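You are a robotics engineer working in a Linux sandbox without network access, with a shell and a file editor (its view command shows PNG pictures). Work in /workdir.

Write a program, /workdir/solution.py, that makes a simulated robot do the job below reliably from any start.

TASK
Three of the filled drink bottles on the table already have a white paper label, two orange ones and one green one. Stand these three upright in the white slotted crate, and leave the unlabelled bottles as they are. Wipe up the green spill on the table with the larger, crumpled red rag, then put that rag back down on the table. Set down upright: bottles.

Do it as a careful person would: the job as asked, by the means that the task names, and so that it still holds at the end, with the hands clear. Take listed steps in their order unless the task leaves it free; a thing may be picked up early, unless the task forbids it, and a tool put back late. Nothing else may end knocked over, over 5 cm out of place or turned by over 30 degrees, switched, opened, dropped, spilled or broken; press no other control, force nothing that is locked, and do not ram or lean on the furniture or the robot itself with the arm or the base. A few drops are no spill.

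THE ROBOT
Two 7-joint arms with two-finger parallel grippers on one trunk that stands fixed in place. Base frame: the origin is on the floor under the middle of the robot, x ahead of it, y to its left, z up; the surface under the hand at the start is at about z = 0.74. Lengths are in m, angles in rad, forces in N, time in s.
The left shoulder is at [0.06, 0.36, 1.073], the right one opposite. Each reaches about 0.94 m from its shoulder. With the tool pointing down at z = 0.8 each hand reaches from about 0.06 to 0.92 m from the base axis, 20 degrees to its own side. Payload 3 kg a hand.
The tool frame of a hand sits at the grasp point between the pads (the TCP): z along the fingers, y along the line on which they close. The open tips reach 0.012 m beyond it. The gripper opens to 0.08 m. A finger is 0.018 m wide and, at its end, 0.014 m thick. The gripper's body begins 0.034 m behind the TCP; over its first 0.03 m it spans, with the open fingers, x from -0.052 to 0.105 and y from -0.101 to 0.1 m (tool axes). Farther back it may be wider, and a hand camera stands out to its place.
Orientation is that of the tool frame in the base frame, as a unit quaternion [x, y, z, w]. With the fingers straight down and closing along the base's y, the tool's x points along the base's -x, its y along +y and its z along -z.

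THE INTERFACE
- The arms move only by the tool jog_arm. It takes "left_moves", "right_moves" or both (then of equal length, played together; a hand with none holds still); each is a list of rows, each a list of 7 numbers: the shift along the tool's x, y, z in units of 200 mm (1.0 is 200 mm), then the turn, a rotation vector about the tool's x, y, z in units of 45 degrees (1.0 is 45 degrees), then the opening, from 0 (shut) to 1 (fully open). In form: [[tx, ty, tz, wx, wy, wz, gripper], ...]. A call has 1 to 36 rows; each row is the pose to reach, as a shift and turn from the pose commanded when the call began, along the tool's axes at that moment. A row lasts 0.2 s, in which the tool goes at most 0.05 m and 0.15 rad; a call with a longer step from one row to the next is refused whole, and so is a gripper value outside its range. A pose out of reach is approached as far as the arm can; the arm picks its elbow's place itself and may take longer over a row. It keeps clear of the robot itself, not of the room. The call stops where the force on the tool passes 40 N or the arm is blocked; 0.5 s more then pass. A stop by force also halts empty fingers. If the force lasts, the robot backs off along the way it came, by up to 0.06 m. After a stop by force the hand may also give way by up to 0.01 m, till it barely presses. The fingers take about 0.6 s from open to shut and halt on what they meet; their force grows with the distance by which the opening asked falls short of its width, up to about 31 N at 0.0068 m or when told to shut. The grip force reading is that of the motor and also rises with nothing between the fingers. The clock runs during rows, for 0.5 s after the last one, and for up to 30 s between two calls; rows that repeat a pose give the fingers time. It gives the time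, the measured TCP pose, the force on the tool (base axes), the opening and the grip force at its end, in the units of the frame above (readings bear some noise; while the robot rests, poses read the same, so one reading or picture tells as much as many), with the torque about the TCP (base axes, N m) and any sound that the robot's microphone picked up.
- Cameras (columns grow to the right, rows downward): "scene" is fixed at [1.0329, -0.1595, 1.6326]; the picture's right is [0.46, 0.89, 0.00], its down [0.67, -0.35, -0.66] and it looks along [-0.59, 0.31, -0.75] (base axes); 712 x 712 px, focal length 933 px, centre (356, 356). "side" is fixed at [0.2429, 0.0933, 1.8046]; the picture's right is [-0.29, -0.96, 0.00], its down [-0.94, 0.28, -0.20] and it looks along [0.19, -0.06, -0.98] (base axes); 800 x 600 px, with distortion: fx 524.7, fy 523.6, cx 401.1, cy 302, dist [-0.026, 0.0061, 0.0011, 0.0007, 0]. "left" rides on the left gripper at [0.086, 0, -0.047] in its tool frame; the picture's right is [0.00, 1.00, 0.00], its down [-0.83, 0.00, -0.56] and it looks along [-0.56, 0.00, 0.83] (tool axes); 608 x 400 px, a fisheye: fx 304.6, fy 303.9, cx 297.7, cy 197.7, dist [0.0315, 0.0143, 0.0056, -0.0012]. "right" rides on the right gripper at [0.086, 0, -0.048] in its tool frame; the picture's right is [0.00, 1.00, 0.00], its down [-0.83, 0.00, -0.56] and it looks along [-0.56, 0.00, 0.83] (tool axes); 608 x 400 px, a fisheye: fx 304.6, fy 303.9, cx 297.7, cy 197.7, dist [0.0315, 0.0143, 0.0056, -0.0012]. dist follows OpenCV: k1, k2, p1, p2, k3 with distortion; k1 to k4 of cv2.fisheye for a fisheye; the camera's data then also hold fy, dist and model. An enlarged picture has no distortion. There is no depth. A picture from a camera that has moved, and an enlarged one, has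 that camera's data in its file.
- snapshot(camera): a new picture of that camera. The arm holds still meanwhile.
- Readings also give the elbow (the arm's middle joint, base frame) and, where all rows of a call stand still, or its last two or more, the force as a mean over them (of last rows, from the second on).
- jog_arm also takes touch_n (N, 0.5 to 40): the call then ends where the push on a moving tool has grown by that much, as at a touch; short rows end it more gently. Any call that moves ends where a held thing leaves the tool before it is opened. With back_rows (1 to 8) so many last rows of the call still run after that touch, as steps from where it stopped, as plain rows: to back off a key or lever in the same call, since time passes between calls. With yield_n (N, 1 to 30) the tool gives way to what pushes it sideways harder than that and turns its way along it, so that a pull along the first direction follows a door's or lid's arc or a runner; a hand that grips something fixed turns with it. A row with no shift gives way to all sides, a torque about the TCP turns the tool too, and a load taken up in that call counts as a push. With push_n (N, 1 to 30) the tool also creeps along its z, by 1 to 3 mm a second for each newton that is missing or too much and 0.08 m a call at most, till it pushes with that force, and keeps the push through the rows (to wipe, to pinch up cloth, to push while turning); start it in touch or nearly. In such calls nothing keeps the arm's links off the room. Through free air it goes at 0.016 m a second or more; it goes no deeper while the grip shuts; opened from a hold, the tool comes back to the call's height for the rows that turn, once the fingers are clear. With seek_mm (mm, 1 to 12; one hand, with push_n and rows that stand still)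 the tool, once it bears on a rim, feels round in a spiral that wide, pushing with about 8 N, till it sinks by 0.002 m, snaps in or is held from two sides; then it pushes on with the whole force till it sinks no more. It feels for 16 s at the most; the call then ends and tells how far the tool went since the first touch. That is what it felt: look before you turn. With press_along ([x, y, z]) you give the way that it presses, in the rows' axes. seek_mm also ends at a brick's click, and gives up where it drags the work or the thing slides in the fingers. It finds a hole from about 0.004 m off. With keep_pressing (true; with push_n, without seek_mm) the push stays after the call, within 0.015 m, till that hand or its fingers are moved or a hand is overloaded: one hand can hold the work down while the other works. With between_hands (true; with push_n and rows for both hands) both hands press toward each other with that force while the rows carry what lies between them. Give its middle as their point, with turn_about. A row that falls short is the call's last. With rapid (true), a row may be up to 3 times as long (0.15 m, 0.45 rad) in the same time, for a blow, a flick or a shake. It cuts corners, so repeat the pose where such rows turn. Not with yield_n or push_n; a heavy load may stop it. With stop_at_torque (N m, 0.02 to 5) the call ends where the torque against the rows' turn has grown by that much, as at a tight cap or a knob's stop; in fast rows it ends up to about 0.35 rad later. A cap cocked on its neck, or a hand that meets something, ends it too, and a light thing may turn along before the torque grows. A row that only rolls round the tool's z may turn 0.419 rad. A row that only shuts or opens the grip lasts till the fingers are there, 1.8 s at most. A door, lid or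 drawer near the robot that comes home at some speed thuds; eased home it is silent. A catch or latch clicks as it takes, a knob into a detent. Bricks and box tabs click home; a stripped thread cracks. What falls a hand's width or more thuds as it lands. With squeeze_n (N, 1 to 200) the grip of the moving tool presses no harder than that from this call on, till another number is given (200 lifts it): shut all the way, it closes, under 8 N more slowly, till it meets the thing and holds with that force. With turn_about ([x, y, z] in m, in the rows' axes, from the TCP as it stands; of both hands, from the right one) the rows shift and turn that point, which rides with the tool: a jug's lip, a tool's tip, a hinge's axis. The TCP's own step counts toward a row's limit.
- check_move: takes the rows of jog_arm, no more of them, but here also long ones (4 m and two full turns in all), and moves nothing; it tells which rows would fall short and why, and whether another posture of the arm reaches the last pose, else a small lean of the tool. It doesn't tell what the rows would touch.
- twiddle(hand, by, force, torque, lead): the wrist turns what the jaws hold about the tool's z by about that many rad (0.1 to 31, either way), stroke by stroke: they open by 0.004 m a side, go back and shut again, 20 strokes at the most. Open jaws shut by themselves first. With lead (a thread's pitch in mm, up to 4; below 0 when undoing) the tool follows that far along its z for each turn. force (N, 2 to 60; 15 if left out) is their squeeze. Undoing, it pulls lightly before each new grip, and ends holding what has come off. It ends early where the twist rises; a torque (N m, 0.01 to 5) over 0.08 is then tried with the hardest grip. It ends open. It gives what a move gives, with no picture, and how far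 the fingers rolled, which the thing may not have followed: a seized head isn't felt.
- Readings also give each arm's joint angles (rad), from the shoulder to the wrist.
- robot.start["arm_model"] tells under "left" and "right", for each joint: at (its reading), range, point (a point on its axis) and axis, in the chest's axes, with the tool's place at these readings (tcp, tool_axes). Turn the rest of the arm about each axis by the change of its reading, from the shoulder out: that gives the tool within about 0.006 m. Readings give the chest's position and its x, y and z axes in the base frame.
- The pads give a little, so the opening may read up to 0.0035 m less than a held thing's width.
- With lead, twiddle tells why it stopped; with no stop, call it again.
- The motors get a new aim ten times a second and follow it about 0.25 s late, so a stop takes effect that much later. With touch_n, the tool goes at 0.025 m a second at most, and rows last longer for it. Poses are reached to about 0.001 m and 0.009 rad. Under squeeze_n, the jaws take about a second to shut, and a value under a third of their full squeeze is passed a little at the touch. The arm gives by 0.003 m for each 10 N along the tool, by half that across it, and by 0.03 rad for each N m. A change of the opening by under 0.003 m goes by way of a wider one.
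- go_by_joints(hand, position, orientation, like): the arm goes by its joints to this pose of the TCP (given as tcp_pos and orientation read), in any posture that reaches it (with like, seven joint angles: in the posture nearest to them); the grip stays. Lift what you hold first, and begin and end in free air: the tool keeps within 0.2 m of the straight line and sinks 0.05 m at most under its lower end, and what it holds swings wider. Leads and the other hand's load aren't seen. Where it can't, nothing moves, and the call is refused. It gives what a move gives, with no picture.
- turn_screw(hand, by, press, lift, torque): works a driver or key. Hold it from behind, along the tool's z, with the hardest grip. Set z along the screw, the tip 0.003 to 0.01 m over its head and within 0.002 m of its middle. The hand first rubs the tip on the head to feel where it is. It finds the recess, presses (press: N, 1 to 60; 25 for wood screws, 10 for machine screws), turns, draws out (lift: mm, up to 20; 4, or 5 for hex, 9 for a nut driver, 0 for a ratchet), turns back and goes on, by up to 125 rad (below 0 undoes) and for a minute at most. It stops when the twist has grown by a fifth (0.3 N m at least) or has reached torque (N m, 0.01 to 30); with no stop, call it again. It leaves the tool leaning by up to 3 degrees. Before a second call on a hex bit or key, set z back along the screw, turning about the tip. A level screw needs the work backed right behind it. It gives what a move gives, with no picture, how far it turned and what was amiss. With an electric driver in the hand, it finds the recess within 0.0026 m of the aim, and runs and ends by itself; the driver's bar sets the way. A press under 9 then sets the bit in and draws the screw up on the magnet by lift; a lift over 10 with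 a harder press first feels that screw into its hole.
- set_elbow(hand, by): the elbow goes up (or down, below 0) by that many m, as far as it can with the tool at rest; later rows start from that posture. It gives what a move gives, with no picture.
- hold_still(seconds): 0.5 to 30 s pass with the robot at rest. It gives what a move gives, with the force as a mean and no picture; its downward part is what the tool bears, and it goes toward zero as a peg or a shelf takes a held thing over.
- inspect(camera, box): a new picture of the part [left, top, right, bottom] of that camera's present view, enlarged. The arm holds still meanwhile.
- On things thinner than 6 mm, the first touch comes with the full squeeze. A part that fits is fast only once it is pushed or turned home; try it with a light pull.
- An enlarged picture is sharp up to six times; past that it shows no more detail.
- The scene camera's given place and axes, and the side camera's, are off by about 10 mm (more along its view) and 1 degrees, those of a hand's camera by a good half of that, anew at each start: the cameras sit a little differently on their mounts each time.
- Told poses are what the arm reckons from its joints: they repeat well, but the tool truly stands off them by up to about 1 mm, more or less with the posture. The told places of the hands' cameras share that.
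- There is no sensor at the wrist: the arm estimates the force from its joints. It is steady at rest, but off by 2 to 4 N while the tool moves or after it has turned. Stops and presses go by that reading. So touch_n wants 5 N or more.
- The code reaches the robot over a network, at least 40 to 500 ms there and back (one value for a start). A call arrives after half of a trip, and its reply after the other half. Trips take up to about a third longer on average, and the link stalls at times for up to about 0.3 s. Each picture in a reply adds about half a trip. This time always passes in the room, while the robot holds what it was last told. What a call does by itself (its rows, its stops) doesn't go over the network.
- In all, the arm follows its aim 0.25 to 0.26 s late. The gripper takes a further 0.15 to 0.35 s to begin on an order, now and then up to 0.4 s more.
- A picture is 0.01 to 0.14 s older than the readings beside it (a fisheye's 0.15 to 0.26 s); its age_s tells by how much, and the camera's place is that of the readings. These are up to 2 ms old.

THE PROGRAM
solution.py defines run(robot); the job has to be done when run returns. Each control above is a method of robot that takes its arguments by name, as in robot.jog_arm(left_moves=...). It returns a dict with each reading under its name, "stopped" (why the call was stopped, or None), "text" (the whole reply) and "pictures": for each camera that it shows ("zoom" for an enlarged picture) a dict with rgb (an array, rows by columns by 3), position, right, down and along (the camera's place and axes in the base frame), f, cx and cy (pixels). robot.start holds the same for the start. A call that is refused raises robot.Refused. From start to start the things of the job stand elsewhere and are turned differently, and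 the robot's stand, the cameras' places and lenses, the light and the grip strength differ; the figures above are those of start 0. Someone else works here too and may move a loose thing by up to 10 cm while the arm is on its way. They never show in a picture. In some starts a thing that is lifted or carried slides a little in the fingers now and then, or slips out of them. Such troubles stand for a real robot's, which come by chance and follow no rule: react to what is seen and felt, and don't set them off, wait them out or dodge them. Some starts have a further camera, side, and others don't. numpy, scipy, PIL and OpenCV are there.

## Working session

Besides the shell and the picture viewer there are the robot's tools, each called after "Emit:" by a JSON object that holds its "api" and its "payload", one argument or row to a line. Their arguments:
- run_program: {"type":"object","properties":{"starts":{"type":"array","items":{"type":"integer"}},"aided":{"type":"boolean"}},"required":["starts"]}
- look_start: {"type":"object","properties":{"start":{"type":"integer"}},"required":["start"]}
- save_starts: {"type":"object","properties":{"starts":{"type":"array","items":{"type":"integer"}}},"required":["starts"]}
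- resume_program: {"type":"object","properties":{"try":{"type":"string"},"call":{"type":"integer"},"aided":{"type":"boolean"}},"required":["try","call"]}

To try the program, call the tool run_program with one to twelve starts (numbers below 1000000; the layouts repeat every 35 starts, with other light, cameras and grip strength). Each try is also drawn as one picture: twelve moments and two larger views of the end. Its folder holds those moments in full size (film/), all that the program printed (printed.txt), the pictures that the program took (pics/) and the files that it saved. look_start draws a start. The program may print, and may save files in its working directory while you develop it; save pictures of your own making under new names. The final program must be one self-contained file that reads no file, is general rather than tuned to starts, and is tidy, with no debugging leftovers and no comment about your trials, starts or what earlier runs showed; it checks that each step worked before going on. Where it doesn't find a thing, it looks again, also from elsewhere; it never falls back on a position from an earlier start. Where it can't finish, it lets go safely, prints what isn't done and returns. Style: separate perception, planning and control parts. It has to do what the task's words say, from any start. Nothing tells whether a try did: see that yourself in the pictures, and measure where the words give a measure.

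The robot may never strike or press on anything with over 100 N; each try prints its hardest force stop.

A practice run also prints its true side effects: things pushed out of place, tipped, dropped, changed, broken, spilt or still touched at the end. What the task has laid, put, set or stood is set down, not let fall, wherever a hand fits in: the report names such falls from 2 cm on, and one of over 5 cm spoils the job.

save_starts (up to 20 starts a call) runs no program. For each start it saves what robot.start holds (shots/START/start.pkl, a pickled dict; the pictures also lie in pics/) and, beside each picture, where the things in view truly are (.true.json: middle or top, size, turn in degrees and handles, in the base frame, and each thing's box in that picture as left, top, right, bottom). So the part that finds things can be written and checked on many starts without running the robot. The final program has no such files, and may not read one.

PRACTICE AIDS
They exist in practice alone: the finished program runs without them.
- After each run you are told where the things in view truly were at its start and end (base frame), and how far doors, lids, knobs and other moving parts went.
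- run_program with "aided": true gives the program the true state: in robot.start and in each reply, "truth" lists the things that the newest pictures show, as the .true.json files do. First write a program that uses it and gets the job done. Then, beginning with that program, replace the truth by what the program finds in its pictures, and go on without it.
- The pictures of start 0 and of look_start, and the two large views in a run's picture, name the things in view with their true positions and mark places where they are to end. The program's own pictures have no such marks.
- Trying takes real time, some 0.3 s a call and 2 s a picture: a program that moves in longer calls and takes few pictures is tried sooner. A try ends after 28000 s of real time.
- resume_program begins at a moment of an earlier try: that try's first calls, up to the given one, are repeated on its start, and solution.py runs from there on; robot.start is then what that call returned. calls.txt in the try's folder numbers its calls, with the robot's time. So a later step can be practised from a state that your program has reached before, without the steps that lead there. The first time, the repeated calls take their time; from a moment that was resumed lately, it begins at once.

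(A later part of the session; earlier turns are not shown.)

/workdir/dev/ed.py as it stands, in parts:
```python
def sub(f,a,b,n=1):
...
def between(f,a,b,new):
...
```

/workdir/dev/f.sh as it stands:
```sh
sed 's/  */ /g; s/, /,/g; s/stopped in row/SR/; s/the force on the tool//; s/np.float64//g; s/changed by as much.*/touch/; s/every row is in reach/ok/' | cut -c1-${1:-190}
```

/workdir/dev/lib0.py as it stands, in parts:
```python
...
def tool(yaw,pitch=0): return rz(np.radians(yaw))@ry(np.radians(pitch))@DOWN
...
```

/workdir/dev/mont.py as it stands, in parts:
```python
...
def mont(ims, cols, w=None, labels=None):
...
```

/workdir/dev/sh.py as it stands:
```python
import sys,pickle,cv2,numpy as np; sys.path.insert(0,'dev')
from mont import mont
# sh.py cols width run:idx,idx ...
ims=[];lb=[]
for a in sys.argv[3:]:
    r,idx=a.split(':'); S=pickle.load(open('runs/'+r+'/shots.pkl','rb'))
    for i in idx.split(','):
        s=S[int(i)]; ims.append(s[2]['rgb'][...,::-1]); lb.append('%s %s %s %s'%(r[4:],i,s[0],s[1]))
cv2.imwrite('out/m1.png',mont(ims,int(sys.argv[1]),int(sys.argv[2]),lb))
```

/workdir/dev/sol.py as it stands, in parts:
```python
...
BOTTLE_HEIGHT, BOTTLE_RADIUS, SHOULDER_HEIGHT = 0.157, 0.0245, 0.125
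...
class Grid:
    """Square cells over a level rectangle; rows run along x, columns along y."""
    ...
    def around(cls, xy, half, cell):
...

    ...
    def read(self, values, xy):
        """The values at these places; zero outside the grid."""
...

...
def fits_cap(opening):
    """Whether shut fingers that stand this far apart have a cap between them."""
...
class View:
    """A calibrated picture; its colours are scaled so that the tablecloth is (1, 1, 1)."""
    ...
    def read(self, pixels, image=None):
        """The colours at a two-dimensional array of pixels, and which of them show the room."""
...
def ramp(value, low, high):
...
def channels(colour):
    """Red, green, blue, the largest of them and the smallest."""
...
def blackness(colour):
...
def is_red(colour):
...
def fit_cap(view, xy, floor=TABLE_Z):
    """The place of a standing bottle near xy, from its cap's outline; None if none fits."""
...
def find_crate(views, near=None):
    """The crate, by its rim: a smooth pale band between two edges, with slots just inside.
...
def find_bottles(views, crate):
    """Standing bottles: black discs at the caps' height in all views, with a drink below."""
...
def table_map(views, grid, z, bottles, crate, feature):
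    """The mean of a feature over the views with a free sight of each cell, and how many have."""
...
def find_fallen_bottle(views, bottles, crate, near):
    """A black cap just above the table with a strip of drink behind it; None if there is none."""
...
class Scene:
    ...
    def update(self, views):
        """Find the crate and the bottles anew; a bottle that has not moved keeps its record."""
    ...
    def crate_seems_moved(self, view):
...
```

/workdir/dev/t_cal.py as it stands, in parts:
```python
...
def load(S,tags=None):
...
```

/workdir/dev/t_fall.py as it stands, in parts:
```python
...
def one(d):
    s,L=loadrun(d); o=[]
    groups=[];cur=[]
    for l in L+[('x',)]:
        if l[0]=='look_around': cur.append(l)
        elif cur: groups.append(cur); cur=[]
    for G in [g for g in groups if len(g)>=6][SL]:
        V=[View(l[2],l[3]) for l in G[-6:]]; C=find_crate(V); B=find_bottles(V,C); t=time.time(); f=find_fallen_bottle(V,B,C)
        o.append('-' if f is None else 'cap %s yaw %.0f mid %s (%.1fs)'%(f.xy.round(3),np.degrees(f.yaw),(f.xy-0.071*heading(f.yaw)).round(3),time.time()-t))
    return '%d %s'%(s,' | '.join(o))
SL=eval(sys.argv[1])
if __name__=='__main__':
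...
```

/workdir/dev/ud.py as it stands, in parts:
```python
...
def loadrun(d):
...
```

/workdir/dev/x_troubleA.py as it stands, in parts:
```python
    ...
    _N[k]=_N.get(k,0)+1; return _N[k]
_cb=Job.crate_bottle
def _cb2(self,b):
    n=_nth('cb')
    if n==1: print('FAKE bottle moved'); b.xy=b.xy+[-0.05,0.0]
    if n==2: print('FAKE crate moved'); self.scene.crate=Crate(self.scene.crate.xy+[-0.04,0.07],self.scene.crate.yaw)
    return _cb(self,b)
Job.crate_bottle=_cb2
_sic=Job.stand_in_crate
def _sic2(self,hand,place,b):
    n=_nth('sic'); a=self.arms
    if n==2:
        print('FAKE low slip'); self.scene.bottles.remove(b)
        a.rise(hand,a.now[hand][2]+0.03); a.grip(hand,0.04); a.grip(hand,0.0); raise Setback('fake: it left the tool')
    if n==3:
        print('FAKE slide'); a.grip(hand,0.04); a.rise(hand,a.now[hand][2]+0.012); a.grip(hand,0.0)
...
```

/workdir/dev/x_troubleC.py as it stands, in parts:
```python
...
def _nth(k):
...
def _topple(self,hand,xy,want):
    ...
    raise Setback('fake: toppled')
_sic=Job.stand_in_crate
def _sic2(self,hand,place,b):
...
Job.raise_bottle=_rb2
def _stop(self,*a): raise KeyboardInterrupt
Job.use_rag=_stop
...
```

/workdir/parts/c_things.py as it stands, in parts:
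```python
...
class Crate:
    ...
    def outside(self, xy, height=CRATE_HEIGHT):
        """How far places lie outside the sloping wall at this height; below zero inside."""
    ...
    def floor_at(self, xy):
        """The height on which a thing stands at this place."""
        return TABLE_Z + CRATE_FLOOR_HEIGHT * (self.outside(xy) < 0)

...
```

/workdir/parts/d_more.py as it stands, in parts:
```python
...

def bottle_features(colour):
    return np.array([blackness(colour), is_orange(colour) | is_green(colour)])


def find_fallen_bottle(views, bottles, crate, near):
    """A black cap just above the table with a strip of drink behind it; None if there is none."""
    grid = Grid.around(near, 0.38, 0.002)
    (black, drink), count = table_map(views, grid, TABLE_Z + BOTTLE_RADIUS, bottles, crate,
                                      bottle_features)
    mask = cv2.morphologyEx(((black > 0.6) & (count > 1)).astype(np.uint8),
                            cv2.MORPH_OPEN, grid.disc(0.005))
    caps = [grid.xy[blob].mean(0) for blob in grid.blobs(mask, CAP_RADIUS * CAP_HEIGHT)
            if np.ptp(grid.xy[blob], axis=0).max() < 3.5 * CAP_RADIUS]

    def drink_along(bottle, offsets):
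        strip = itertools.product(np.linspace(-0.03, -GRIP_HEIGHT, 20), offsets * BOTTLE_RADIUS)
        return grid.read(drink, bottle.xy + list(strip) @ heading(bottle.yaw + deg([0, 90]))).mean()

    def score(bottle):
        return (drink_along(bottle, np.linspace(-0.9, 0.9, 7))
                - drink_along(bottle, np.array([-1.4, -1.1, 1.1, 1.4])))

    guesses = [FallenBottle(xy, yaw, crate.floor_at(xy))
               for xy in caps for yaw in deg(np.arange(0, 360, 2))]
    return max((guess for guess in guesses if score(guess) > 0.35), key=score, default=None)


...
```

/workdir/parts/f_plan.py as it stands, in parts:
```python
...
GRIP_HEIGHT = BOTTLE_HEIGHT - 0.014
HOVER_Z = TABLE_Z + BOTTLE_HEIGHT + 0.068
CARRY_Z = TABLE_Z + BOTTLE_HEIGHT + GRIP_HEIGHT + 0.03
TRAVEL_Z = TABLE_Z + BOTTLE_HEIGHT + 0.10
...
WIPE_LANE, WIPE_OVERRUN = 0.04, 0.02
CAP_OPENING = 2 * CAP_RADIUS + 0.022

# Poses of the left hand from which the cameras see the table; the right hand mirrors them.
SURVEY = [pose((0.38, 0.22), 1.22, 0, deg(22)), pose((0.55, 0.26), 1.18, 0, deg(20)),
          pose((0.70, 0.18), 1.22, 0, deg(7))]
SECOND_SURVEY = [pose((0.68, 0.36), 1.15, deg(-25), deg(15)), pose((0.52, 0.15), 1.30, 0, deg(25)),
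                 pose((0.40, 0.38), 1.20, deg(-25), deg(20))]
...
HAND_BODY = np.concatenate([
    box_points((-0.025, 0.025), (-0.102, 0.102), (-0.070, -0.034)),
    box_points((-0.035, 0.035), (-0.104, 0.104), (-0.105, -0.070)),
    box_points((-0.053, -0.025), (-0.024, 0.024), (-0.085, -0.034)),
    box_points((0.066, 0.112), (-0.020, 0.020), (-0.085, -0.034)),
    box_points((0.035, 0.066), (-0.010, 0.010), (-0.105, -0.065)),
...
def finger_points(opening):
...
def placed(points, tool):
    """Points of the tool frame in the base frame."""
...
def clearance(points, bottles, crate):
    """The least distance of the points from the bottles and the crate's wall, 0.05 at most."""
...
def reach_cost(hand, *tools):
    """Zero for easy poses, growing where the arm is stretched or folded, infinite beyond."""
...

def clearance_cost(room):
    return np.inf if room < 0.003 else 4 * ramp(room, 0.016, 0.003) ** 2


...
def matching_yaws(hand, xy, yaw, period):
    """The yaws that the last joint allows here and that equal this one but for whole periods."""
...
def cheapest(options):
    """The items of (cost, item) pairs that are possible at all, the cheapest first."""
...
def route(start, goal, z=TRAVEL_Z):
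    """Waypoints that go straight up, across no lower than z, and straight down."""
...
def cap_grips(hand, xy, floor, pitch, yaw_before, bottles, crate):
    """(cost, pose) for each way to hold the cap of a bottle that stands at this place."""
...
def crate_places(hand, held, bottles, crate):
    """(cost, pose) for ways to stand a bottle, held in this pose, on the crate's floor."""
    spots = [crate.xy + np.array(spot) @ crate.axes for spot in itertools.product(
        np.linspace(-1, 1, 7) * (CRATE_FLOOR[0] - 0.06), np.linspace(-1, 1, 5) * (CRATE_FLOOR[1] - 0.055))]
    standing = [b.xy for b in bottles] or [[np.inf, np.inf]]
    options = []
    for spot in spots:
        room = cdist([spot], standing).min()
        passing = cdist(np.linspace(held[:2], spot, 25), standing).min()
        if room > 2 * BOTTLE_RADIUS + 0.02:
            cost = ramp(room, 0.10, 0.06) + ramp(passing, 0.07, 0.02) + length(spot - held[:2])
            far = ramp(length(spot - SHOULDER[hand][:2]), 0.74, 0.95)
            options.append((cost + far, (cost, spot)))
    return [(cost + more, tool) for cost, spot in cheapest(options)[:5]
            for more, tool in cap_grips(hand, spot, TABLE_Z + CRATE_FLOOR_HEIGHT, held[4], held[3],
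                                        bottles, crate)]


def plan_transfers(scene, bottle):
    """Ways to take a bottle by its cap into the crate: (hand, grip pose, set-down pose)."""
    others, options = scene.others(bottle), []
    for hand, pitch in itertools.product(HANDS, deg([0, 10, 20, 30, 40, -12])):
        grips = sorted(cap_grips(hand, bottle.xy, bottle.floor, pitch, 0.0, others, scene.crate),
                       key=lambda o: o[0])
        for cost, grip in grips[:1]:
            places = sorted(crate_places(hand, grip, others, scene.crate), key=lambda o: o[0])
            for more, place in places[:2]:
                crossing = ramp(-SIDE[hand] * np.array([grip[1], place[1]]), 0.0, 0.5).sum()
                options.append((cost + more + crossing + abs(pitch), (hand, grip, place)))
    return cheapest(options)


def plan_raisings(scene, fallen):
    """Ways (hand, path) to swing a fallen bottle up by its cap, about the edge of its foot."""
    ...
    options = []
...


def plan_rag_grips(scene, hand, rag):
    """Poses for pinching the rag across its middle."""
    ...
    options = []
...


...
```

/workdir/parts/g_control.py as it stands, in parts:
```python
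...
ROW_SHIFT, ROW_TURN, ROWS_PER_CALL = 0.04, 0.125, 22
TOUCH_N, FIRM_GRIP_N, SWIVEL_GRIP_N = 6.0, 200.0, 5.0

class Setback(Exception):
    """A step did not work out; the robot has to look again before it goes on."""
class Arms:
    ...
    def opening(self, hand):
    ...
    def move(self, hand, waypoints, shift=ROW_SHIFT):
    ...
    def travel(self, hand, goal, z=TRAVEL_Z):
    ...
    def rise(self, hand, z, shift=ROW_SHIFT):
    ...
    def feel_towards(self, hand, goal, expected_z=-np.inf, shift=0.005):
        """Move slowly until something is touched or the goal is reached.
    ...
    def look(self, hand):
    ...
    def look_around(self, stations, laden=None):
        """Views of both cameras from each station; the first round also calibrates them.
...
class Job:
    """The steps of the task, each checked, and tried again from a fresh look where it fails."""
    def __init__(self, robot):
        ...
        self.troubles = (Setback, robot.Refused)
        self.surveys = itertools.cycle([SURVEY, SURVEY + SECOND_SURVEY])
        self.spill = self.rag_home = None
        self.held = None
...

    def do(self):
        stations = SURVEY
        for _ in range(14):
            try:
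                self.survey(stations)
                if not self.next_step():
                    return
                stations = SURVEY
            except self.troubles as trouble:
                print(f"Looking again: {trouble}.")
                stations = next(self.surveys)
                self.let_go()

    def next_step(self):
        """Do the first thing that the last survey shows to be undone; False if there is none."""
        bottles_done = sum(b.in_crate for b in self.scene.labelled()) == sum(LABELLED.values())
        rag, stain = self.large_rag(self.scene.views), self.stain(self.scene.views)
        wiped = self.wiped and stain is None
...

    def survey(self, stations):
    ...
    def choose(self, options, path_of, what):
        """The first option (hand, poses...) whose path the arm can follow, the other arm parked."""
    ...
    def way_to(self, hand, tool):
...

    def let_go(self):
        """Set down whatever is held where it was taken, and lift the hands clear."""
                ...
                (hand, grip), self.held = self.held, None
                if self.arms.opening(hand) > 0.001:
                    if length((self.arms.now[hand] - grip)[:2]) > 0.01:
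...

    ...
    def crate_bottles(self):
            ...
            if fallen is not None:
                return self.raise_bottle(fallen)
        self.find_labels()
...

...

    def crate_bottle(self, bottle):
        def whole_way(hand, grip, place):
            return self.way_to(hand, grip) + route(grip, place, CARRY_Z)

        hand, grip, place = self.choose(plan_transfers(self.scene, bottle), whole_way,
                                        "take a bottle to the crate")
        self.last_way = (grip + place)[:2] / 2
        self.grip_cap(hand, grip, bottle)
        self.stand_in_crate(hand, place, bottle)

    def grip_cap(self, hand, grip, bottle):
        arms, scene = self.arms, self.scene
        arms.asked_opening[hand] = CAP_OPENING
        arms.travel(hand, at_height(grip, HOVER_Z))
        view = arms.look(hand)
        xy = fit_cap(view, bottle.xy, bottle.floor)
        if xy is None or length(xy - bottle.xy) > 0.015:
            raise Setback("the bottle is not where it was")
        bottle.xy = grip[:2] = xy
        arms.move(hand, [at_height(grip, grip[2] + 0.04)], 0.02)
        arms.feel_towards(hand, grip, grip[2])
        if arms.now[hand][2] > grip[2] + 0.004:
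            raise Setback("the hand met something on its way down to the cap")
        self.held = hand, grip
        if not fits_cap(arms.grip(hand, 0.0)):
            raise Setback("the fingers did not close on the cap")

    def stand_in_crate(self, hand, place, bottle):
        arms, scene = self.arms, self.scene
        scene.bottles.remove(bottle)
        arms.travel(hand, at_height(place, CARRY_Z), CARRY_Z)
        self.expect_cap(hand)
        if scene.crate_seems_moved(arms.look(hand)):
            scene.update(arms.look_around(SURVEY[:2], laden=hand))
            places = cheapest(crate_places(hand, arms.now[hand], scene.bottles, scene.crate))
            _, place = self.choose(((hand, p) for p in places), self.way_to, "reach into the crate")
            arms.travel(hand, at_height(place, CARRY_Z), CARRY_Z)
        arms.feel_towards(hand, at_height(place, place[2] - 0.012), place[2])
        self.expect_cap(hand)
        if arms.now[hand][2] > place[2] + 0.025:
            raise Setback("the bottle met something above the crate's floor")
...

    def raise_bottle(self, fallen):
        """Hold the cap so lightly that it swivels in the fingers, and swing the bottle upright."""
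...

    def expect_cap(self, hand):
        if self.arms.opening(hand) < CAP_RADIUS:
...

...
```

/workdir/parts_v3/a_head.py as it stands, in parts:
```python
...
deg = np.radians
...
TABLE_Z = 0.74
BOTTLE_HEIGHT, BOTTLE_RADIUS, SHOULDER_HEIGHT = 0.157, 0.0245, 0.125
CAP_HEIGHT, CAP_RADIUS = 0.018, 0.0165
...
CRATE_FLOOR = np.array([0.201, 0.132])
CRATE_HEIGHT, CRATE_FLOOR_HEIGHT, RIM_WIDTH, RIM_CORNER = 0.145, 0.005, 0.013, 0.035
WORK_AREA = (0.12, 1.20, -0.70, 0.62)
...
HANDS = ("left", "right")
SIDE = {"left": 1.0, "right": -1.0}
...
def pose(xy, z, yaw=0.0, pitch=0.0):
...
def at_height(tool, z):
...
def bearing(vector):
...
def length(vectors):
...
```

```bash
cd /workdir && cat > /tmp/e.py <<'EOF'
import sys; sys.path.insert(0,'dev')
from ed import *
between('f_plan.py','def plan_raisings(','def plan_rag_grips','''def plan_fallen_transfers(scene, fallen):
    """Ways to take a fallen bottle by its cap into the crate: (hand, grip pose, set-down pose)."""
    shape = np.concatenate([finger_points(CAP_OPENING), HAND_BODY])
    options = []
    for hand, pitch in itertools.product(HANDS, GRIP_PITCHES):
        for yaw in matching_yaws(hand, fallen.xy, fallen.yaw, np.pi):
            grip = pose(fallen.xy, fallen.floor + BOTTLE_RADIUS, yaw, pitch)
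            way_up = np.linspace(grip, at_height(grip, CARRY_Z), 12)
            room = min(clearance(placed(shape, tool), scene.bottles, scene.crate) for tool in way_up)
            cost = reach_cost(hand, *way_up) + clearance_cost(room) + 0.15 * abs(yaw)
            if np.isfinite(cost):
                options += transfers(hand, cost, grip, scene.bottles, scene.crate)
    return cheapest(options)


''')
between('f_plan.py','def plan_transfers(','def plan_fallen_transfers','''def transfers(hand, cost, grip, bottles, crate):
    """(cost, (hand, grip pose, set-down pose)) for the best ways to go on from this grip."""
    places = sorted(crate_places(hand, grip, bottles, crate), key=lambda o: o[0])
    return [(cost + more + abs(grip[4]) + crossing_cost(hand, grip) + crossing_cost(hand, place),
             (hand, grip, place)) for more, place in places[:2]]


def plan_transfers(scene, bottle):
    """Ways to take a bottle by its cap into the crate: (hand, grip pose, set-down pose)."""
    others, options = scene.others(bottle), []
    for hand, pitch in itertools.product(HANDS, GRIP_PITCHES):
        grips = cap_grips(hand, bottle.xy, bottle.floor, pitch, 0.0, others, scene.crate)
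        for cost, grip in sorted(grips, key=lambda o: o[0])[:1]:
            options += transfers(hand, cost, grip, others, scene.crate)
    return cheapest(options)


''')
sub('f_plan.py','def clearance_cost(room):','''def crossing_cost(hand, tool):
    """Grows as a hand reaches over to the other one's side."""
    return ramp(-SIDE[hand] * tool[1], 0.0, 0.5)


def clearance_cost(room):''')
sub('f_plan.py','CAP_OPENING = 2 * CAP_RADIUS + 0.022\n','CAP_OPENING = 2 * CAP_RADIUS + 0.022\nGRIP_PITCHES = deg([0, 10, 20, 30, 40, -12])\n')
sub('g_control.py','6.0, 200.0, 5.0','6.0, 200.0, 3.0')
between('g_control.py','    def raise_bottle(','    def expect_cap','''    def crate_fallen_bottle(self, fallen):
        """Lift it by the cap, so lightly that it swivels in the fingers until it hangs upright."""
        arms = self.arms
        hand, grip, place = self.choose(plan_fallen_transfers(self.scene, fallen), self.way_to_crate,
                                        "pick up a fallen bottle")
        arms.asked_opening[hand] = CAP_OPENING
        arms.travel(hand, at_height(grip, HOVER_Z))
        self.close_on_cap(hand, grip, SWIVEL_GRIP_N)
        self.held = hand, at_height(grip, fallen.floor + GRIP_HEIGHT)
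        arms.rise(hand, HOVER_Z, 0.01)
        arms.grip(hand, 0.0)
        self.stand_in_crate(hand, place)

''')
between('g_control.py','    def crate_bottle(self, bottle):','    def crate_fallen_bottle','''    def crate_bottle(self, bottle):
        arms, scene = self.arms, self.scene
        hand, grip, place = self.choose(plan_transfers(scene, bottle), self.way_to_crate,
                                        "take a bottle to the crate")
        self.last_way = (grip + place)[:2] / 2
        arms.asked_opening[hand] = CAP_OPENING
        arms.travel(hand, at_height(grip, HOVER_Z))
        xy = fit_cap(arms.look(hand), bottle.xy, bottle.floor)
        if xy is None or length(xy - bottle.xy) > 0.015:
            raise Setback("the bottle is not where it was")
        bottle.xy = grip[:2] = xy
        arms.move(hand, [at_height(grip, grip[2] + 0.04)], 0.02)
        self.close_on_cap(hand, grip, FIRM_GRIP_N)
        self.held = hand, grip
        scene.bottles.remove(bottle)
        bottle.xy, bottle.floor = self.stand_in_crate(hand, place), CRATE_FLOOR_Z
        scene.bottles.append(bottle)

    def close_on_cap(self, hand, grip, force):
        self.arms.feel_towards(hand, grip, grip[2])
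        if self.arms.now[hand][2] > grip[2] + 0.004:
            raise Setback("the hand met something on its way down to the cap")
        if not fits_cap(self.arms.grip(hand, 0.0, force)):
            raise Setback("the fingers did not close on the cap")

    def stand_in_crate(self, hand, place):
        """Carry the held bottle over and set it down; gives the place where it stands."""
        arms, scene = self.arms, self.scene
        arms.travel(hand, at_height(place, CARRY_Z), CARRY_Z)
        self.expect_cap(hand)
        if scene.crate_seems_moved(arms.look(hand)):
            scene.update(arms.look_around(SURVEY[:2], laden=hand))
            places = cheapest(crate_places(hand, arms.now[hand], scene.bottles, scene.crate))
            _, place = self.choose(((hand, p) for p in places), self.way_to, "reach into the crate")
            arms.travel(hand, at_height(place, CARRY_Z), CARRY_Z)
        arms.feel_towards(hand, at_height(place, place[2] - 0.012), place[2])
        self.expect_cap(hand)
        if arms.now[hand][2] > place[2] + 0.025:
            raise Setback("the bottle met something above the crate's floor")
        arms.grip(hand, CAP_OPENING)
        self.held = None
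        arms.rise(hand, TRAVEL_Z, 0.025)
        if fit_cap(arms.look(hand), place[:2], CRATE_FLOOR_Z) is None:
            raise Setback("the bottle does not stand where it was set down")
        return place[:2]

''')
sub('g_control.py','return self.raise_bottle(fallen)','self.crate_fallen_bottle(fallen)\n                return')
sub('g_control.py','''    def let_go(self):''','''    def way_to_crate(self, hand, grip, place):
        return self.way_to(hand, grip) + route(grip, place, CARRY_Z)

    def let_go(self):''')
sub('a_head.py','CRATE_HEIGHT, CRATE_FLOOR_HEIGHT, RIM_WIDTH, RIM_CORNER = 0.145, 0.005, 0.013, 0.035','CRATE_HEIGHT, RIM_WIDTH, RIM_CORNER = 0.145, 0.013, 0.035\nCRATE_FLOOR_Z = TABLE_Z + 0.005')
sub('c_things.py','return TABLE_Z + CRATE_FLOOR_HEIGHT * (self.outside(xy) < 0)','return CRATE_FLOOR_Z if self.outside(xy) < 0 else TABLE_Z')
sub('f_plan.py','''cap_grips(hand, spot, TABLE_Z + CRATE_FLOOR_HEIGHT, held[4], held[3],
                                        bottles, crate)]''','''cap_grips(hand, spot, CRATE_FLOOR_Z, held[4], held[3], bottles, crate)]''')
EOF
python3 /tmp/e.py && grep -n CRATE_FLOOR_HEIGHT parts/*; python3 - <<'EOF'
s=open('dev/x_troubleC.py').read()
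i=s.index("_sic=Job.stand_in_crate"); j=s.index("def _stop")
s=s[:i]+'''_cb=Job.crate_bottle
def _cb2(self,b):
    n=_nth('cb'); rng=np.random.default_rng(int(b.xy[0]*1e5))
    if n>1: self.last_way=b.xy; _topple(self,'left',b.xy,rng.uniform(0,3.5))
    _cb(self,b)
    if self.scene.crate.xy[0]<0.84: _topple(self,'left',b.xy,bearing(self.scene.crate.xy-b.xy))
Job.crate_bottle=_cb2
_rb=Job.crate_fallen_bottle
def _rb2(self,f): print('RAISE',f); _rb(self,f)
Job.crate_fallen_bottle=_rb2
_sic=Job.stand_in_crate
def _sic2(self,hand,place): print('PLACE',place.round(3)); return _sic(self,hand,place)
Job.stand_in_crate=_sic2
'''+s[j:]
open('dev/x_troubleC.py','w').write(s)
EOF
sh dev/build.sh dev/x_troubleC.py
```

```text
(no output)
```

Emit:
{"api": "run_program", "payload": {
  "starts": [176,184,207]
}}

```text
start 176: the program ran to its end; ended at 384 s after 258 calls; force stops 0; side effects: cold bottle tipped; cold bottle tipped; picture: runs/016_start176/film.png
truly, at the start (base frame, m): labelled bottle middle [0.45, 0.128, 0.817], turned 147.0 degrees; white crate top [0.766, 0.171, 0.745], turned -90.0 degrees; labelled bottle middle [0.389, 0.229, 0.817], turned -4.0 degrees; labelled bottle middle [0.671, -0.07, 0.817], turned 122.0 degrees; large rag middle [0.528, -0.06, 0.751], its own corners [[0.488, 0.037, 0.74], [0.545, -0.155, 0.74], [0.597, -0.135, 0.74], [0.542, 0.039, 0.74]], 43% lying open; white work table top [0.637, -0.134, 0.74], turned -90.0 degrees; bottle cap middle [0.389, 0.229, 0.888], turned -4.0 degrees; bottle cap middle [0.45, 0.128, 0.888], turned 147.0 degrees; bottle cap middle [0.671, -0.07, 0.888], turned 122.0 degrees; paper label middle [0.576, -0.225, 0.75], its own corners [[0.555, -0.242, 0.756], [0.56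, -0.203, 0.756], [0.598, -0.207, 0.746], [0.593, -0.247, 0.745]], 100% lying open; glue cap middle [0.511, -0.321, 0.753], turned -57.0 degrees; paper label middle [0.59, -0.202, 0.751], its own corners [[0.566, -0.191, 0.761], [0.602, -0.176, 0.752], [0.616, -0.213, 0.746], [0.578, -0.227, 0.749]], 100% lying open; paper label middle [0.592, -0.192, 0.751], its own corners [[0.607, -0.215, 0.745], [0.615, -0.176, 0.748], [0.578, -0.17, 0.762], [0.568, -0.207, 0.753]], 100% lying open; paper label middle [0.587, -0.256, 0.748], its own corners [[0.566, -0.238, 0.753], [0.57, -0.278, 0.753], [0.609, -0.274, 0.746], [0.604, -0.234, 0.743]], 100% lying open; paper label middle [0.595, -0.269, 0.748], its own corners [[0.571, -0.254, 0.751], [0.581, -0.293, 0.753], [0.619, -0.283, 0.746], [0.609, -0.244, 0.745]], 100% lying open; paper label middle [0.604, -0.243, 0.745], its own corners [[0.616, -0.269, 0.744], [0.579, -0.255, 0.75], [0.593, -0.218, 0.746], [0.63, -0.232, 0.743]], 100% lying open
truly, at the end (base frame, m): labelled bottle middle [0.386, 0.052, 0.764], turned 138.0 degrees; white crate top [0.766, 0.171, 0.745], turned -90.0 degrees; labelled bottle middle [0.473, 0.288, 0.764], turned 141.0 degrees; labelled bottle middle [0.771, 0.192, 0.822], turned 138.0 degrees; large rag middle [0.528, -0.06, 0.751], its own corners [[0.488, 0.037, 0.74], [0.545, -0.155, 0.74], [0.597, -0.135, 0.74], [0.542, 0.039, 0.74]], 43% lying open; white work table top [0.637, -0.134, 0.74], turned -90.0 degrees; bottle cap middle [0.771, 0.192, 0.893], turned 138.0 degrees; bottle cap middle [0.823, -0.168, 0.888], turned -51.0 degrees; bottle cap middle [0.827, -0.219, 0.888], turned -17.0 degrees; bottle cap middle [0.81, -0.269, 0.888], turned 159.0 degrees; bottle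 cap middle [0.829, -0.105, 0.888], turned 80.0 degrees; bottle cap middle [0.787, -0.316, 0.888], turned 98.0 degrees; bottle cap middle [0.819, -0.051, 0.888], turned 25.0 degrees; bottle cap middle [0.877, -0.173, 0.888], turned 35.0 degrees; bottle cap middle [0.878, -0.224, 0.888], turned -129.0 degrees; bottle cap middle [0.866, -0.285, 0.888], turned -129.0 degrees

start 184: the program ran to its end; ended at 604 s after 335 calls; force stops 0; side effects: cold bottle tipped; picture: runs/016_start184/film.png
truly, at the start (base frame, m): labelled bottle middle [0.363, -0.091, 0.817], turned -52.0 degrees; white crate top [0.866, 0.171, 0.745], turned -90.0 degrees; labelled bottle middle [0.35, 0.23, 0.817], turned -81.0 degrees; labelled bottle middle [0.776, -0.063, 0.817], turned 107.0 degrees; large rag middle [0.628, -0.06, 0.751], its own corners [[0.588, 0.037, 0.74], [0.645, -0.155, 0.74], [0.697, -0.135, 0.74], [0.642, 0.039, 0.74]], 43% lying open; white work table top [0.737, -0.134, 0.74], turned -90.0 degrees; bottle cap middle [0.35, 0.23, 0.888], turned -81.0 degrees; bottle cap middle [0.363, -0.091, 0.888], turned -52.0 degrees; glue cap middle [0.611, -0.321, 0.753], turned -57.0 degrees; paper label middle [0.676, -0.225, 0.75], its own corners [[0.655, -0.242, 0.756], [0.66, -0.203, 0.756], [0.698, -0.207, 0.746], [0.693, -0.247, 0.745]], 100% lying open; paper label middle [0.69, -0.202, 0.751], its own corners [[0.666, -0.191, 0.761], [0.702, -0.176, 0.752], [0.716, -0.213, 0.746], [0.678, -0.227, 0.749]], 100% lying open; paper label middle [0.687, -0.256, 0.748], its own corners [[0.666, -0.238, 0.753], [0.67, -0.278, 0.753], [0.709, -0.274, 0.746], [0.704, -0.234, 0.743]], 100% lying open; paper label middle [0.692, -0.192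, 0.751], its own corners [[0.707, -0.215, 0.745], [0.715, -0.176, 0.748], [0.678, -0.17, 0.762], [0.668, -0.207, 0.753]], 100% lying open; paper label middle [0.695, -0.269, 0.748], its own corners [[0.671, -0.254, 0.751], [0.681, -0.293, 0.753], [0.719, -0.283, 0.746], [0.709, -0.244, 0.745]], 100% lying open; paper label middle [0.704, -0.243, 0.745], its own corners [[0.716, -0.269, 0.744], [0.679, -0.255, 0.75], [0.693, -0.218, 0.746], [0.73, -0.232, 0.743]], 100% lying open; paper label middle [0.703, -0.282, 0.749], its own corners [[0.715, -0.257, 0.746], [0.678, -0.269, 0.752], [0.692, -0.306, 0.757], [0.728, -0.295, 0.746]], 100% lying open
truly, at the end (base frame, m): labelled bottle middle [0.735, 0.236, 0.822], turned 53.0 degrees; white crate top [0.866, 0.171, 0.745], turned -90.0 degrees; labelled bottle middle [0.49, 0.325, 0.764], turned -156.0 degrees; labelled bottle middle [0.729, 0.093, 0.822], turned 149.0 degrees; large rag middle [0.628, -0.06, 0.751], its own corners [[0.588, 0.037, 0.74], [0.645, -0.156, 0.74], [0.697, -0.135, 0.74], [0.642, 0.039, 0.74]], 43% lying open; white work table top [0.737, -0.134, 0.74], turned -90.0 degrees; bottle cap middle [0.46, 0.39, 0.764], turned -156.0 degrees; bottle cap middle [0.735, 0.236, 0.893], turned 53.0 degrees; bottle cap middle [0.729, 0.093, 0.893], turned 149.0 degrees

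start 207: the program ran to its end; ended at 411 s after 298 calls; force stops 0; side effects: labelled bottle tipped; cold bottle tipped; picture: runs/016_start207/film.png
truly, at the start (base frame, m): labelled bottle middle [0.39, -0.087, 0.817], turned -32.0 degrees; white crate top [0.766, 0.171, 0.745], turned -90.0 degrees; labelled bottle middle [0.326, 0.191, 0.817], turned 37.0 degrees; labelled bottle middle [0.666, -0.077, 0.817], turned -99.0 degrees; large rag middle [0.528, -0.06, 0.751], its own corners [[0.488, 0.037, 0.74], [0.545, -0.155, 0.74], [0.597, -0.135, 0.74], [0.542, 0.039, 0.74]], 43% lying open; white work table top [0.637, -0.134, 0.74], turned -90.0 degrees; bottle cap middle [0.326, 0.191, 0.888], turned 37.0 degrees; bottle cap middle [0.666, -0.077, 0.888], turned -99.0 degrees; bottle cap middle [0.39, -0.087, 0.888], turned -32.0 degrees; bottle cap middle [0.787, -0.316, 0.888], turned 98.0 degrees; glue cap middle [0.511, -0.321, 0.753], turned -57.0 degrees; paper label middle [0.576, -0.225, 0.75], its own corners [[0.555, -0.242, 0.756], [0.56, -0.203, 0.756], [0.598, -0.207, 0.746], [0.593, -0.247, 0.745]], 100% lying open; paper label middle [0.587, -0.256, 0.748], its own corners [[0.566, -0.238, 0.753], [0.57, -0.278, 0.753], [0.609, -0.274, 0.746], [0.604, -0.234, 0.743]], 100% lying open; paper label middle [0.595, -0.269, 0.748], its own corners [[0.571, -0.254, 0.751], [0.581, -0.293, 0.753], [0.619, -0.283, 0.746], [0.609, -0.244, 0.745]], 100% lying open; paper label middle [0.603, -0.282, 0.749], its own corners [[0.615, -0.257, 0.746], [0.578, -0.269, 0.752], [0.592, -0.306, 0.757], [0.628, -0.295, 0.746]], 100% lying open; paper label middle [0.606, -0.287, 0.748], its own corners [[0.633, -0.294, 0.744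], [0.612, -0.26, 0.743], [0.579, -0.281, 0.751], [0.601, -0.315, 0.753]], 100% lying open
truly, at the end (base frame, m): labelled bottle middle [0.626, 0.086, 0.822], turned -75.0 degrees; white crate top [0.766, 0.171, 0.745], turned -90.0 degrees; labelled bottle middle [0.336, 0.292, 0.764], turned 1.0 degrees; labelled bottle middle [0.715, 0.139, 0.769], turned -64.0 degrees; large rag middle [0.528, -0.06, 0.751], its own corners [[0.488, 0.037, 0.74], [0.545, -0.155, 0.74], [0.597, -0.135, 0.74], [0.542, 0.039, 0.74]], 43% lying open; white work table top [0.637, -0.134, 0.74], turned -90.0 degrees; bottle cap middle [0.335, 0.363, 0.764], turned 1.0 degrees
truly, parts that move: twist knob turns from -360 (shut) to 720 (open) degrees: 0 at the start, 0 to 0 on the way, 0 at the end
```

```bash
cd /workdir && for s in 176 184 207; do echo == $s; grep -v '^#' runs/016_start$s/printed.txt | sh dev/f.sh 130 | sed -E 's/([0-9]\.[0-9]{3})[0-9]+/\1/g; s/FallenBottle|array|Looking again//g' | uniq -c | head -16; done; grep -A7 "squeeze_n': 3" runs/016_start176/printed.txt | grep -v snap | sh dev/f.sh 150 | head -16
```

```text
== 176
      1 PLACE [ 0.628 0.093 0.888 -0.112 0. ]
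      1 FAKE topple towards 29.999
      1 : fake: toppled.
      1 RAISE (xy=([0.771,0.196]),yaw=(0.663),floor=0.745)
      1 : a move was cut short (SR 20 (left hand): the held thing left the tool; the commanded pose is now the measured one).
      1 FAKE topple towards 230.0
      1 : fake: toppled.
      1 FAKE topple towards 59.999
      1 : fake: toppled.
      1 RAISE (xy=([0.525,0.340]),yaw=(0.837),floor=0.74)
      1 : found no way to pick up a fallen bottle.
      1 RAISE (xy=([0.526,0.341]),yaw=(0.802),floor=0.74)
      1 : found no way to pick up a fallen bottle.
      1 RAISE (xy=([0.525,0.339]),yaw=(0.802),floor=0.74)
      1 : found no way to pick up a fallen bottle.
      1 RAISE (xy=([0.526,0.340]),yaw=(0.802),floor=0.74)
== 184
      1 PLACE [0.728 0.093 0.888 3.475 0.349]
      1 FAKE topple towards 10.0
      1 : fake: toppled.
      1 RAISE (xy=([ 0.537,-0.126]),yaw=(0.034),floor=0.74)
      1 PLACE [0.729 0.247 0.888 0.094 0. ]
      1 FAKE topple towards 10.0
      1 : fake: toppled.
      1 RAISE (xy=([0.522,0.234]),yaw=(0.069),floor=0.74)
      1 : a move was cut short (SR 21 (left hand): the held thing left the tool; the commanded pose is now the measured one).
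      1 FAKE topple towards 119.999
      1 : fake: toppled.
      1 RAISE (xy=([0.461,0.393]),yaw=(1.954),floor=0.74)
      1 : the hand met something on its way down to the cap.
      1 RAISE (xy=([0.461,0.394]),yaw=(1.989),floor=0.74)
      1 : the hand met something on its way down to the cap.
      1 RAISE (xy=([0.461,0.393]),yaw=(1.954),floor=0.74)
== 207
      1 PLACE [ 0.62 0.094 0.888 -0.104 0. ]
      1 FAKE topple towards 29.999
      1 : fake: toppled.
      1 FAKE topple towards 80.0
      1 : fake: toppled.
      1 RAISE (xy=([0.365,0.086]),yaw=(1.605),floor=0.74)
      1 PLACE [0.62 0.094 0.888 1.729 0. ]
      1 FAKE topple towards 90.0
      1 : fake: toppled.
      1 RAISE (xy=([0.329,0.364]),yaw=(1.605),floor=0.74)
      1 : found no way to pick up a fallen bottle.
      1 RAISE (xy=([0.330,0.364 ]),yaw=(1.605),floor=0.74)
      1 : found no way to pick up a fallen bottle.
      1 RAISE (xy=([0.329,0.364]),yaw=(1.605),floor=0.74)
      1 : found no way to pick up a fallen bottle.
      1 RAISE (xy=([0.329,0.364]),yaw=(1.570),floor=0.74)
# 51 t 107.5 left 1 {'squeeze_n': 3.0} [0.7725,0.1966,0.7693] y38 p-12 F [-1.5,1.7,0.5] op 0.0331 3.8 
# 52 t 112.0 left 20 [0.7738,0.1973,0.9454] y38 p-13 F [-0.1,0.5,1.2] op 0.031 0.1 SR 20 (left hand): the held thing left the tool; the commanded pose
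Looking again: a move was cut short (SR 20 (left hand): the held thing left the tool; the commanded pose is now the measured one).
# 53 t 114.3 left 13 {'touch_n': 6.0} [0.7721,0.1964,0.9161] y38 p-12 F [-0.4,0.0,0.5] op 0.0007 0.3 SR 8 (left hand):  touch
# 54 t 115.5 left 7 {'touch_n': 6.0} [0.7723,0.1965,0.9158] y38 p-12 F [0.3,0.5,1.3] op 0.0007 0.4 SR 2 (left hand):  touch
# 55 t 116.8 left 1 {'squeeze_n': 200.0} [0.7723,0.1966,0.9158] y38 p-12 F [0.6,0.3,1.7] op 0.0256 0.1 
# 56 t 118.6 left 5 [0.7723,0.1963,0.9964] y38 p-12 F [0.6,0.5,1.0] op 0.0256 0.1 
# 57 t 120.3 left 1 {'squeeze_n': 200.0} [0.7722,0.196,0.9969] y38 p-12 F [0.8,0.4,2.0] op 0.0796 0.0 
```

```bash
cd /workdir && grep -m1 -B9 "met something" runs/016_start184/printed.txt | grep -v snap | sh dev/f.sh 170; grep -m2 -A3 "FAKE" runs/016_start207/printed.txt | sh dev/f.sh 100 | head -0;  python3 - <<'EOF'
import pickle
S=pickle.load(open('/workdir/runs/016_start207/shots.pkl','rb'))
print([(i,s[0][:6]) for i,s in enumerate(S[:16])])
EOF
python3 dev/sh.py 3 500 016_start207:8,10,12
```

```text
# scene Crate(xy=array([0.8695,0.1695]),yaw=(-0.002617993877991494)) 28 [([0.731,0.092],'orange',17,0.183),([0.737,0.235],'orange',17,0.286)]
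RAISE FallenBottle(xy=array([0.46122172,0.39382262]),yaw=(1.9547687622336491),floor=0.74)
# 149 t 276.3 right 6 [0.4196,-0.4209,1.1507] y-0 p0 F [-1.1,2.6,0.1] op 0.0797 0.0 
# 150 check ok
# 151 t 280.3 left 11 [0.4612,0.3939,0.9651] y-68 p30 F [-1.6,-2.4,3.9] op 0.0549 0.1 
# 152 t 285.4 left 22 {'touch_n': 6.0} [0.4608,0.3945,0.8581] y-68 p30 F [2.1,0.4,-1.4] op 0.0549 0.1 
# 153 t 289.8 left 19 {'touch_n': 6.0} [0.4609,0.3932,0.7741] y-68 p30 F [-0.8,1.3,-0.6] op 0.0549 0.1 SR 19 (left hand):  touch
# 154 t 290.9 left 2 {'touch_n': 6.0} [0.4612,0.3934,0.7741] y-68 p30 F [0.4,1.1,2.2] op 0.0549 0.0 SR 2 (left hand):  touch
Looking again: the hand met something on its way down to the cap.
[(0, 'look_a'), (1, 'look_a'), (2, 'look_a'), (3, 'look_a'), (4, 'look_a'), (5, 'look_a'), (6, 'crate_'), (7, 'stand_'), (8, 'stand_'), (9, 'look_a'), (10, 'look_a'), (11, 'look_a'), (12, 'look_a'), (13, 'look_a'), (14, 'look_a'), (15, 'examin')]
```

View /workdir/out/m1.png

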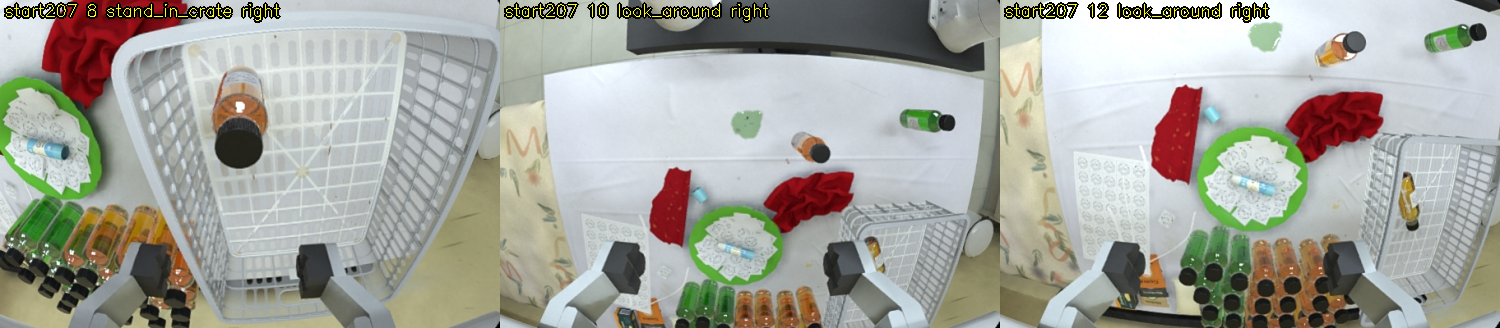

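```bash
cd /workdir && cat > /tmp/e.py <<'EOF'
import sys; sys.path.insert(0,'dev')
from ed import *
between('d_more.py','def bottle_features','def find_fallen_bottle','''def bottle_features(colour):
    """How black each place is, and whether it has the tint of a drink."""
    _, _, blue, most, _ = channels(colour)
    return np.array([blackness(colour), (blue < 0.7 * most) & ~is_red(colour)])


''')
sub('f_plan.py','''        for yaw in matching_yaws(hand, fallen.xy, fallen.yaw, np.pi):
            grip =''','''        for yaw in matching_yaws(hand, fallen.xy, fallen.yaw, np.pi):
            leans_over_bottle = pitch * np.cos(yaw - fallen.yaw) < 0
            grip =''')
sub('f_plan.py','''            if np.isfinite(cost):
                options += transfers(hand, cost, grip, scene.bottles''','''            if np.isfinite(cost) and not leans_over_bottle:
                options += transfers(hand, cost, grip, scene.bottles''')
sub('g_control.py','6.0, 200.0, 3.0','6.0, 200.0, 5.0')
sub('g_control.py','arms.rise(hand, HOVER_Z, 0.01)','arms.rise(hand, fallen.floor + BOTTLE_HEIGHT + 0.003, 0.01)')
sub('g_control.py','if self.arms.opening(hand) > 0.001:','if self.arms.grip(hand, 0.0) > 0.001:')
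between('g_control.py','    def do(self):','    def next_step','''    def do(self):
        stations, setbacks = SURVEY, []
        for _ in range(MOST_ROUNDS):
            try:
                self.survey(stations)
                if not self.next_step():
                    return
                stations = SURVEY
            except self.troubles as trouble:
                print(f"Setback: {trouble}.")
                setbacks.append(str(trouble))
                if setbacks.count(str(trouble)) > MOST_REPEATS:
                    return
                stations = SURVEY if len(setbacks) % 2 else SURVEY + SECOND_SURVEY
                self.let_go()

''')
sub('g_control.py','        self.surveys = itertools.cycle([SURVEY, SURVEY + SECOND_SURVEY])\n','')
sub('g_control.py','6.0, 200.0, 5.0\n','6.0, 200.0, 5.0\nMOST_ROUNDS, MOST_REPEATS = 16, 4\n')
EOF
python3 /tmp/e.py && sh dev/build.sh && sed -i 's/f=find_fallen_bottle(V,B,C)/f=find_fallen_bottle(V,B,C,C.xy+NEAR)/; s/^SL=eval(sys.argv\[1\])/SL,NEAR=eval(sys.argv[1])/; s/ (%.1fs)//; s/,time.time()-t))/))/' dev/t_fall.py && python3 dev/t_fall.py 'slice(0,2),(-0.12,-0.2)' 016 015 011 010 008
```

```text
176 - | cap [ 0.34  -0.003] yaw 228 mid [0.388 0.05 ]; 184 - | cap [ 0.538 -0.126] yaw 2 mid [ 0.467 -0.129]; 207 - | cap [0.778 0.168] yaw 28 mid [0.716 0.135]
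176 - | -; 184 - | cap [0.903 0.155] yaw 26 mid [0.84  0.123]; 202 - | cap [0.904 0.109] yaw 22 mid [0.838 0.083]; 207 - | cap [0.729 0.143] yaw 28 mid [0.666 0.109]
1004 - | -; 14008 - | -; 210009 - | -; 350031 - | -; 35027 - | -; 3520 - | -; 490010 - | -; 700032 - | -; 70028 - | -; 7025 - | -; 840023 - | -; 999984 - | -
146 - | -; 148 - | -; 149 - | -; 150 - | -; 152 - | -; 156 - | -; 157 - | -; 159 - | -; 160 - | -; 161 - | -; 162 - | -; 163 - | -
106 - | -; 107 - | -; 108 - | -; 109 - | -; 115 - | -; 118 - | -; 120 - | -; 121 - | -; 131 - | -; 134 - | -; 135 - | -; 138 - | -
```

```bash
cd /workdir && cat > /tmp/t.py <<'EOF'
import sys; sys.path.insert(0,'dev')
from ud import *
ims=[]
for d in ('015_start176','016_start176','016_start207','015_start184'):
    s,L=loadrun('runs/'+d); A=[l for l in L if l[0]=='look_around']; print(d,''.join(l[0][0] for l in L[:30]))
    V=[View(l[2],l[3]) for l in A[6:12]]; C=find_crate(V); B=find_bottles(V,C); g=Grid.around(C.xy,0.2,0.002)
    (bl,dr),n=table_map(V,g,TABLE_Z+BOTTLE_RADIUS,B,C,bottle_features); print(C,[b.xy for b in B if b.in_crate], find_fallen_bottle(V,B,C,C.xy))
    ims.append(cv2.resize((np.dstack([bl,dr,n/8])*255).astype(np.uint8),None,fx=1.5,fy=1.5))
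cv2.imwrite('out/m1.png',mont(ims,4,None,list(range(4))))
EOF
python3 /tmp/t.py
```

```text
015_start176 llllllegssllllllllllllllllllgs
Crate(xy=array([0.77 , 0.168]), yaw=np.float64(-0.015707963267948963)) [] FallenBottle(xy=array([0.77709091, 0.19820455]), yaw=np.float64(0.6632251157578453), floor=0.745)
016_start176 llllllecssllllllllllllllllllll
Crate(xy=array([0.77 , 0.168]), yaw=np.float64(-0.013089969389957469)) [] FallenBottle(xy=array([0.77144828, 0.1976092 ]), yaw=np.float64(0.6283185307179586), floor=0.745)
016_start207 llllllcsslllllleeeelllllllllll
Crate(xy=array([0.761 , 0.1695]), yaw=np.float64(-0.005235987755982988)) [] FallenBottle(xy=array([0.77834884, 0.16812791]), yaw=np.float64(0.4886921905584123), floor=0.745)
015_start184 lllllleegsslllllllllllllllllll
Crate(xy=array([0.871 , 0.1695]), yaw=np.float64(0.0)) [] FallenBottle(xy=array([0.90330534, 0.15379008]), yaw=np.float64(0.4188790204786391), floor=0.745)
```

```bash
cd /workdir && awk 'length>100{print FILENAME":"FNR": "length": "$0}' parts/*.py | sed 's/parts\///' | cut -c1-150; python3 - <<'EOF'
import ast,collections,re
src=open('/workdir/dev/sol.py').read(); T=ast.parse(src)
names=set()
for n in ast.walk(T):
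    if isinstance(n,(ast.FunctionDef,ast.ClassDef)): names.add(n.name)
    if isinstance(n,ast.Name) and isinstance(n.ctx,ast.Store): names.add(n.id)
    if isinstance(n,ast.Attribute) and isinstance(n.ctx,ast.Store): names.add(n.attr)
print('once:',[n for n in names if len(re.findall(r'\b'+n+r'\b',src))<2])
for f in ast.walk(T):
    if isinstance(f,ast.FunctionDef):
        loads={n.id for n in ast.walk(f) if isinstance(n,ast.Name) and isinstance(n.ctx,ast.Load)}
        st={n.id for n in ast.walk(f) if isinstance(n,ast.Name) and isinstance(n.ctx,ast.Store)}|{a.arg for a in f.args.args}
        u=st-loads-{'_','self'}
        if u: print(f.name,u)
EOF
```

```text
c_things.py:119: 101:     return crate if score(crate) > score(near) + (0.25 if crate.moved_from(near) else 0.04) else near
c_things.py:187: 101:         bottle.colour = drink_colour(views, bottle.xy, [b for b in places if b is not bottle], crate)
d_more.py:154: 102:     mask = cv2.morphologyEx((green > least_green).astype(np.uint8), cv2.MORPH_CLOSE, grid.disc(0.006))
d_more.py:221: 105:         found = sorted((b for b in self.bottles if b.labelled), key=lambda b: (not b.in_crate, -b.paper))
d_more.py:239: 101:         """Bottles that may still turn out labelled: those with a glimpse of paper or apart first."""
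f_plan.py:46: 103:     finger = np.concatenate([box_points((-0.009, 0.009), (inner, inner + 0.015), (-0.006, TIP_LENGTH)),
f_plan.py:47: 107:                              box_points((-0.011, 0.011), (inner + 0.01, inner + 0.027), (-0.034, -0.015))])
f_plan.py:129: 104:         gain = (ramp(overlap, 1, SECTORS_TO_TELL + 3) * open_sectors).sum() / max(open_sectors.sum(), 1)
f_plan.py:139: 103:                 if (in_picture.all() and ends[:, 2].min() > 0 and min(tool[0], camera[0] + 0.07) > 0.25
f_plan.py:140: 108:                         and SIDE[hand] * tool[1] > -0.2 and placed(HAND_BODY, tool)[:, 0].max() < farthest):
f_plan.py:143: 107:                     options.append((effort + crossing + 0.3 * reach_cost(hand, tool) - gain, (hand, tool)))
f_plan.py:160: 107:         np.linspace(-1, 1, 7) * (CRATE_FLOOR[0] - 0.06), np.linspace(-1, 1, 5) * (CRATE_FLOOR[1] - 0.055))]
f_plan.py:171: 101:             for more, tool in cap_grips(hand, spot, CRATE_FLOOR_Z, held[4], held[3], bottles, crate)]
f_plan.py:200: 101:             room = min(clearance(placed(shape, tool), scene.bottles, scene.crate) for tool in way_up)
f_plan.py:219: 106:             cost = (reach_cost(hand, tool, at_height(tool, TRAVEL_Z)) + 15 * abs(along) + 30 * abs(across)
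f_plan.py:260: 102:     for yaw, aside, z in itertools.product(deg([0, -30, 30, -60, 60]), (0.0, 0.1, 0.2), (0.03, 0.12)):
f_plan.py:261: 101:         tool = pose(xy + [0.0, SIDE[hand] * aside] + 0.06 * heading(yaw), TRAVEL_Z + z, yaw, deg(20))
g_control.py:65: 102:             if any(len(self._steps(hand, [s[first]], 0.049, 0.148)) > 1 for hand, s in steps.items()):
g_control.py:85: 101:             stopped = self._jog({hand: self._steps(hand, w, shift) for hand, w in waypoints.items()})
g_control.py:142: 109:             return np.append(mirrored(station, hand)[:4], self.now[hand][4] if hand == laden else station[4])
g_control.py:338: 101:         hand, grip, place = self.choose(plan_fallen_transfers(self.scene, fallen), self.way_to_crate,
g_control.py:366: 109:         return Patch(np.concatenate([r.cells for r in rests]), sum(r.area for r in rests)) if rests else None
g_control.py:380: 101:         places = plan_rag_places(scene, free, hand, self.held[1], outline, self.rag_home, self.spill)
g_control.py:388: 106:         _, tool = self.choose(((hand, p) for p in plan_close_views(hand, xy)), self.way_to, "take a look")
g_control.py:395: 107:         hands = [h for h in hands if plan_wipes(scene, free, h, np.zeros(5), np.zeros((1, 3)), self.spill)]
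g_control.py:441: 103:         print("Not done: " + "; ".join(job.open_steps) + "." if job.open_steps else "The job is done.")
once: []
```

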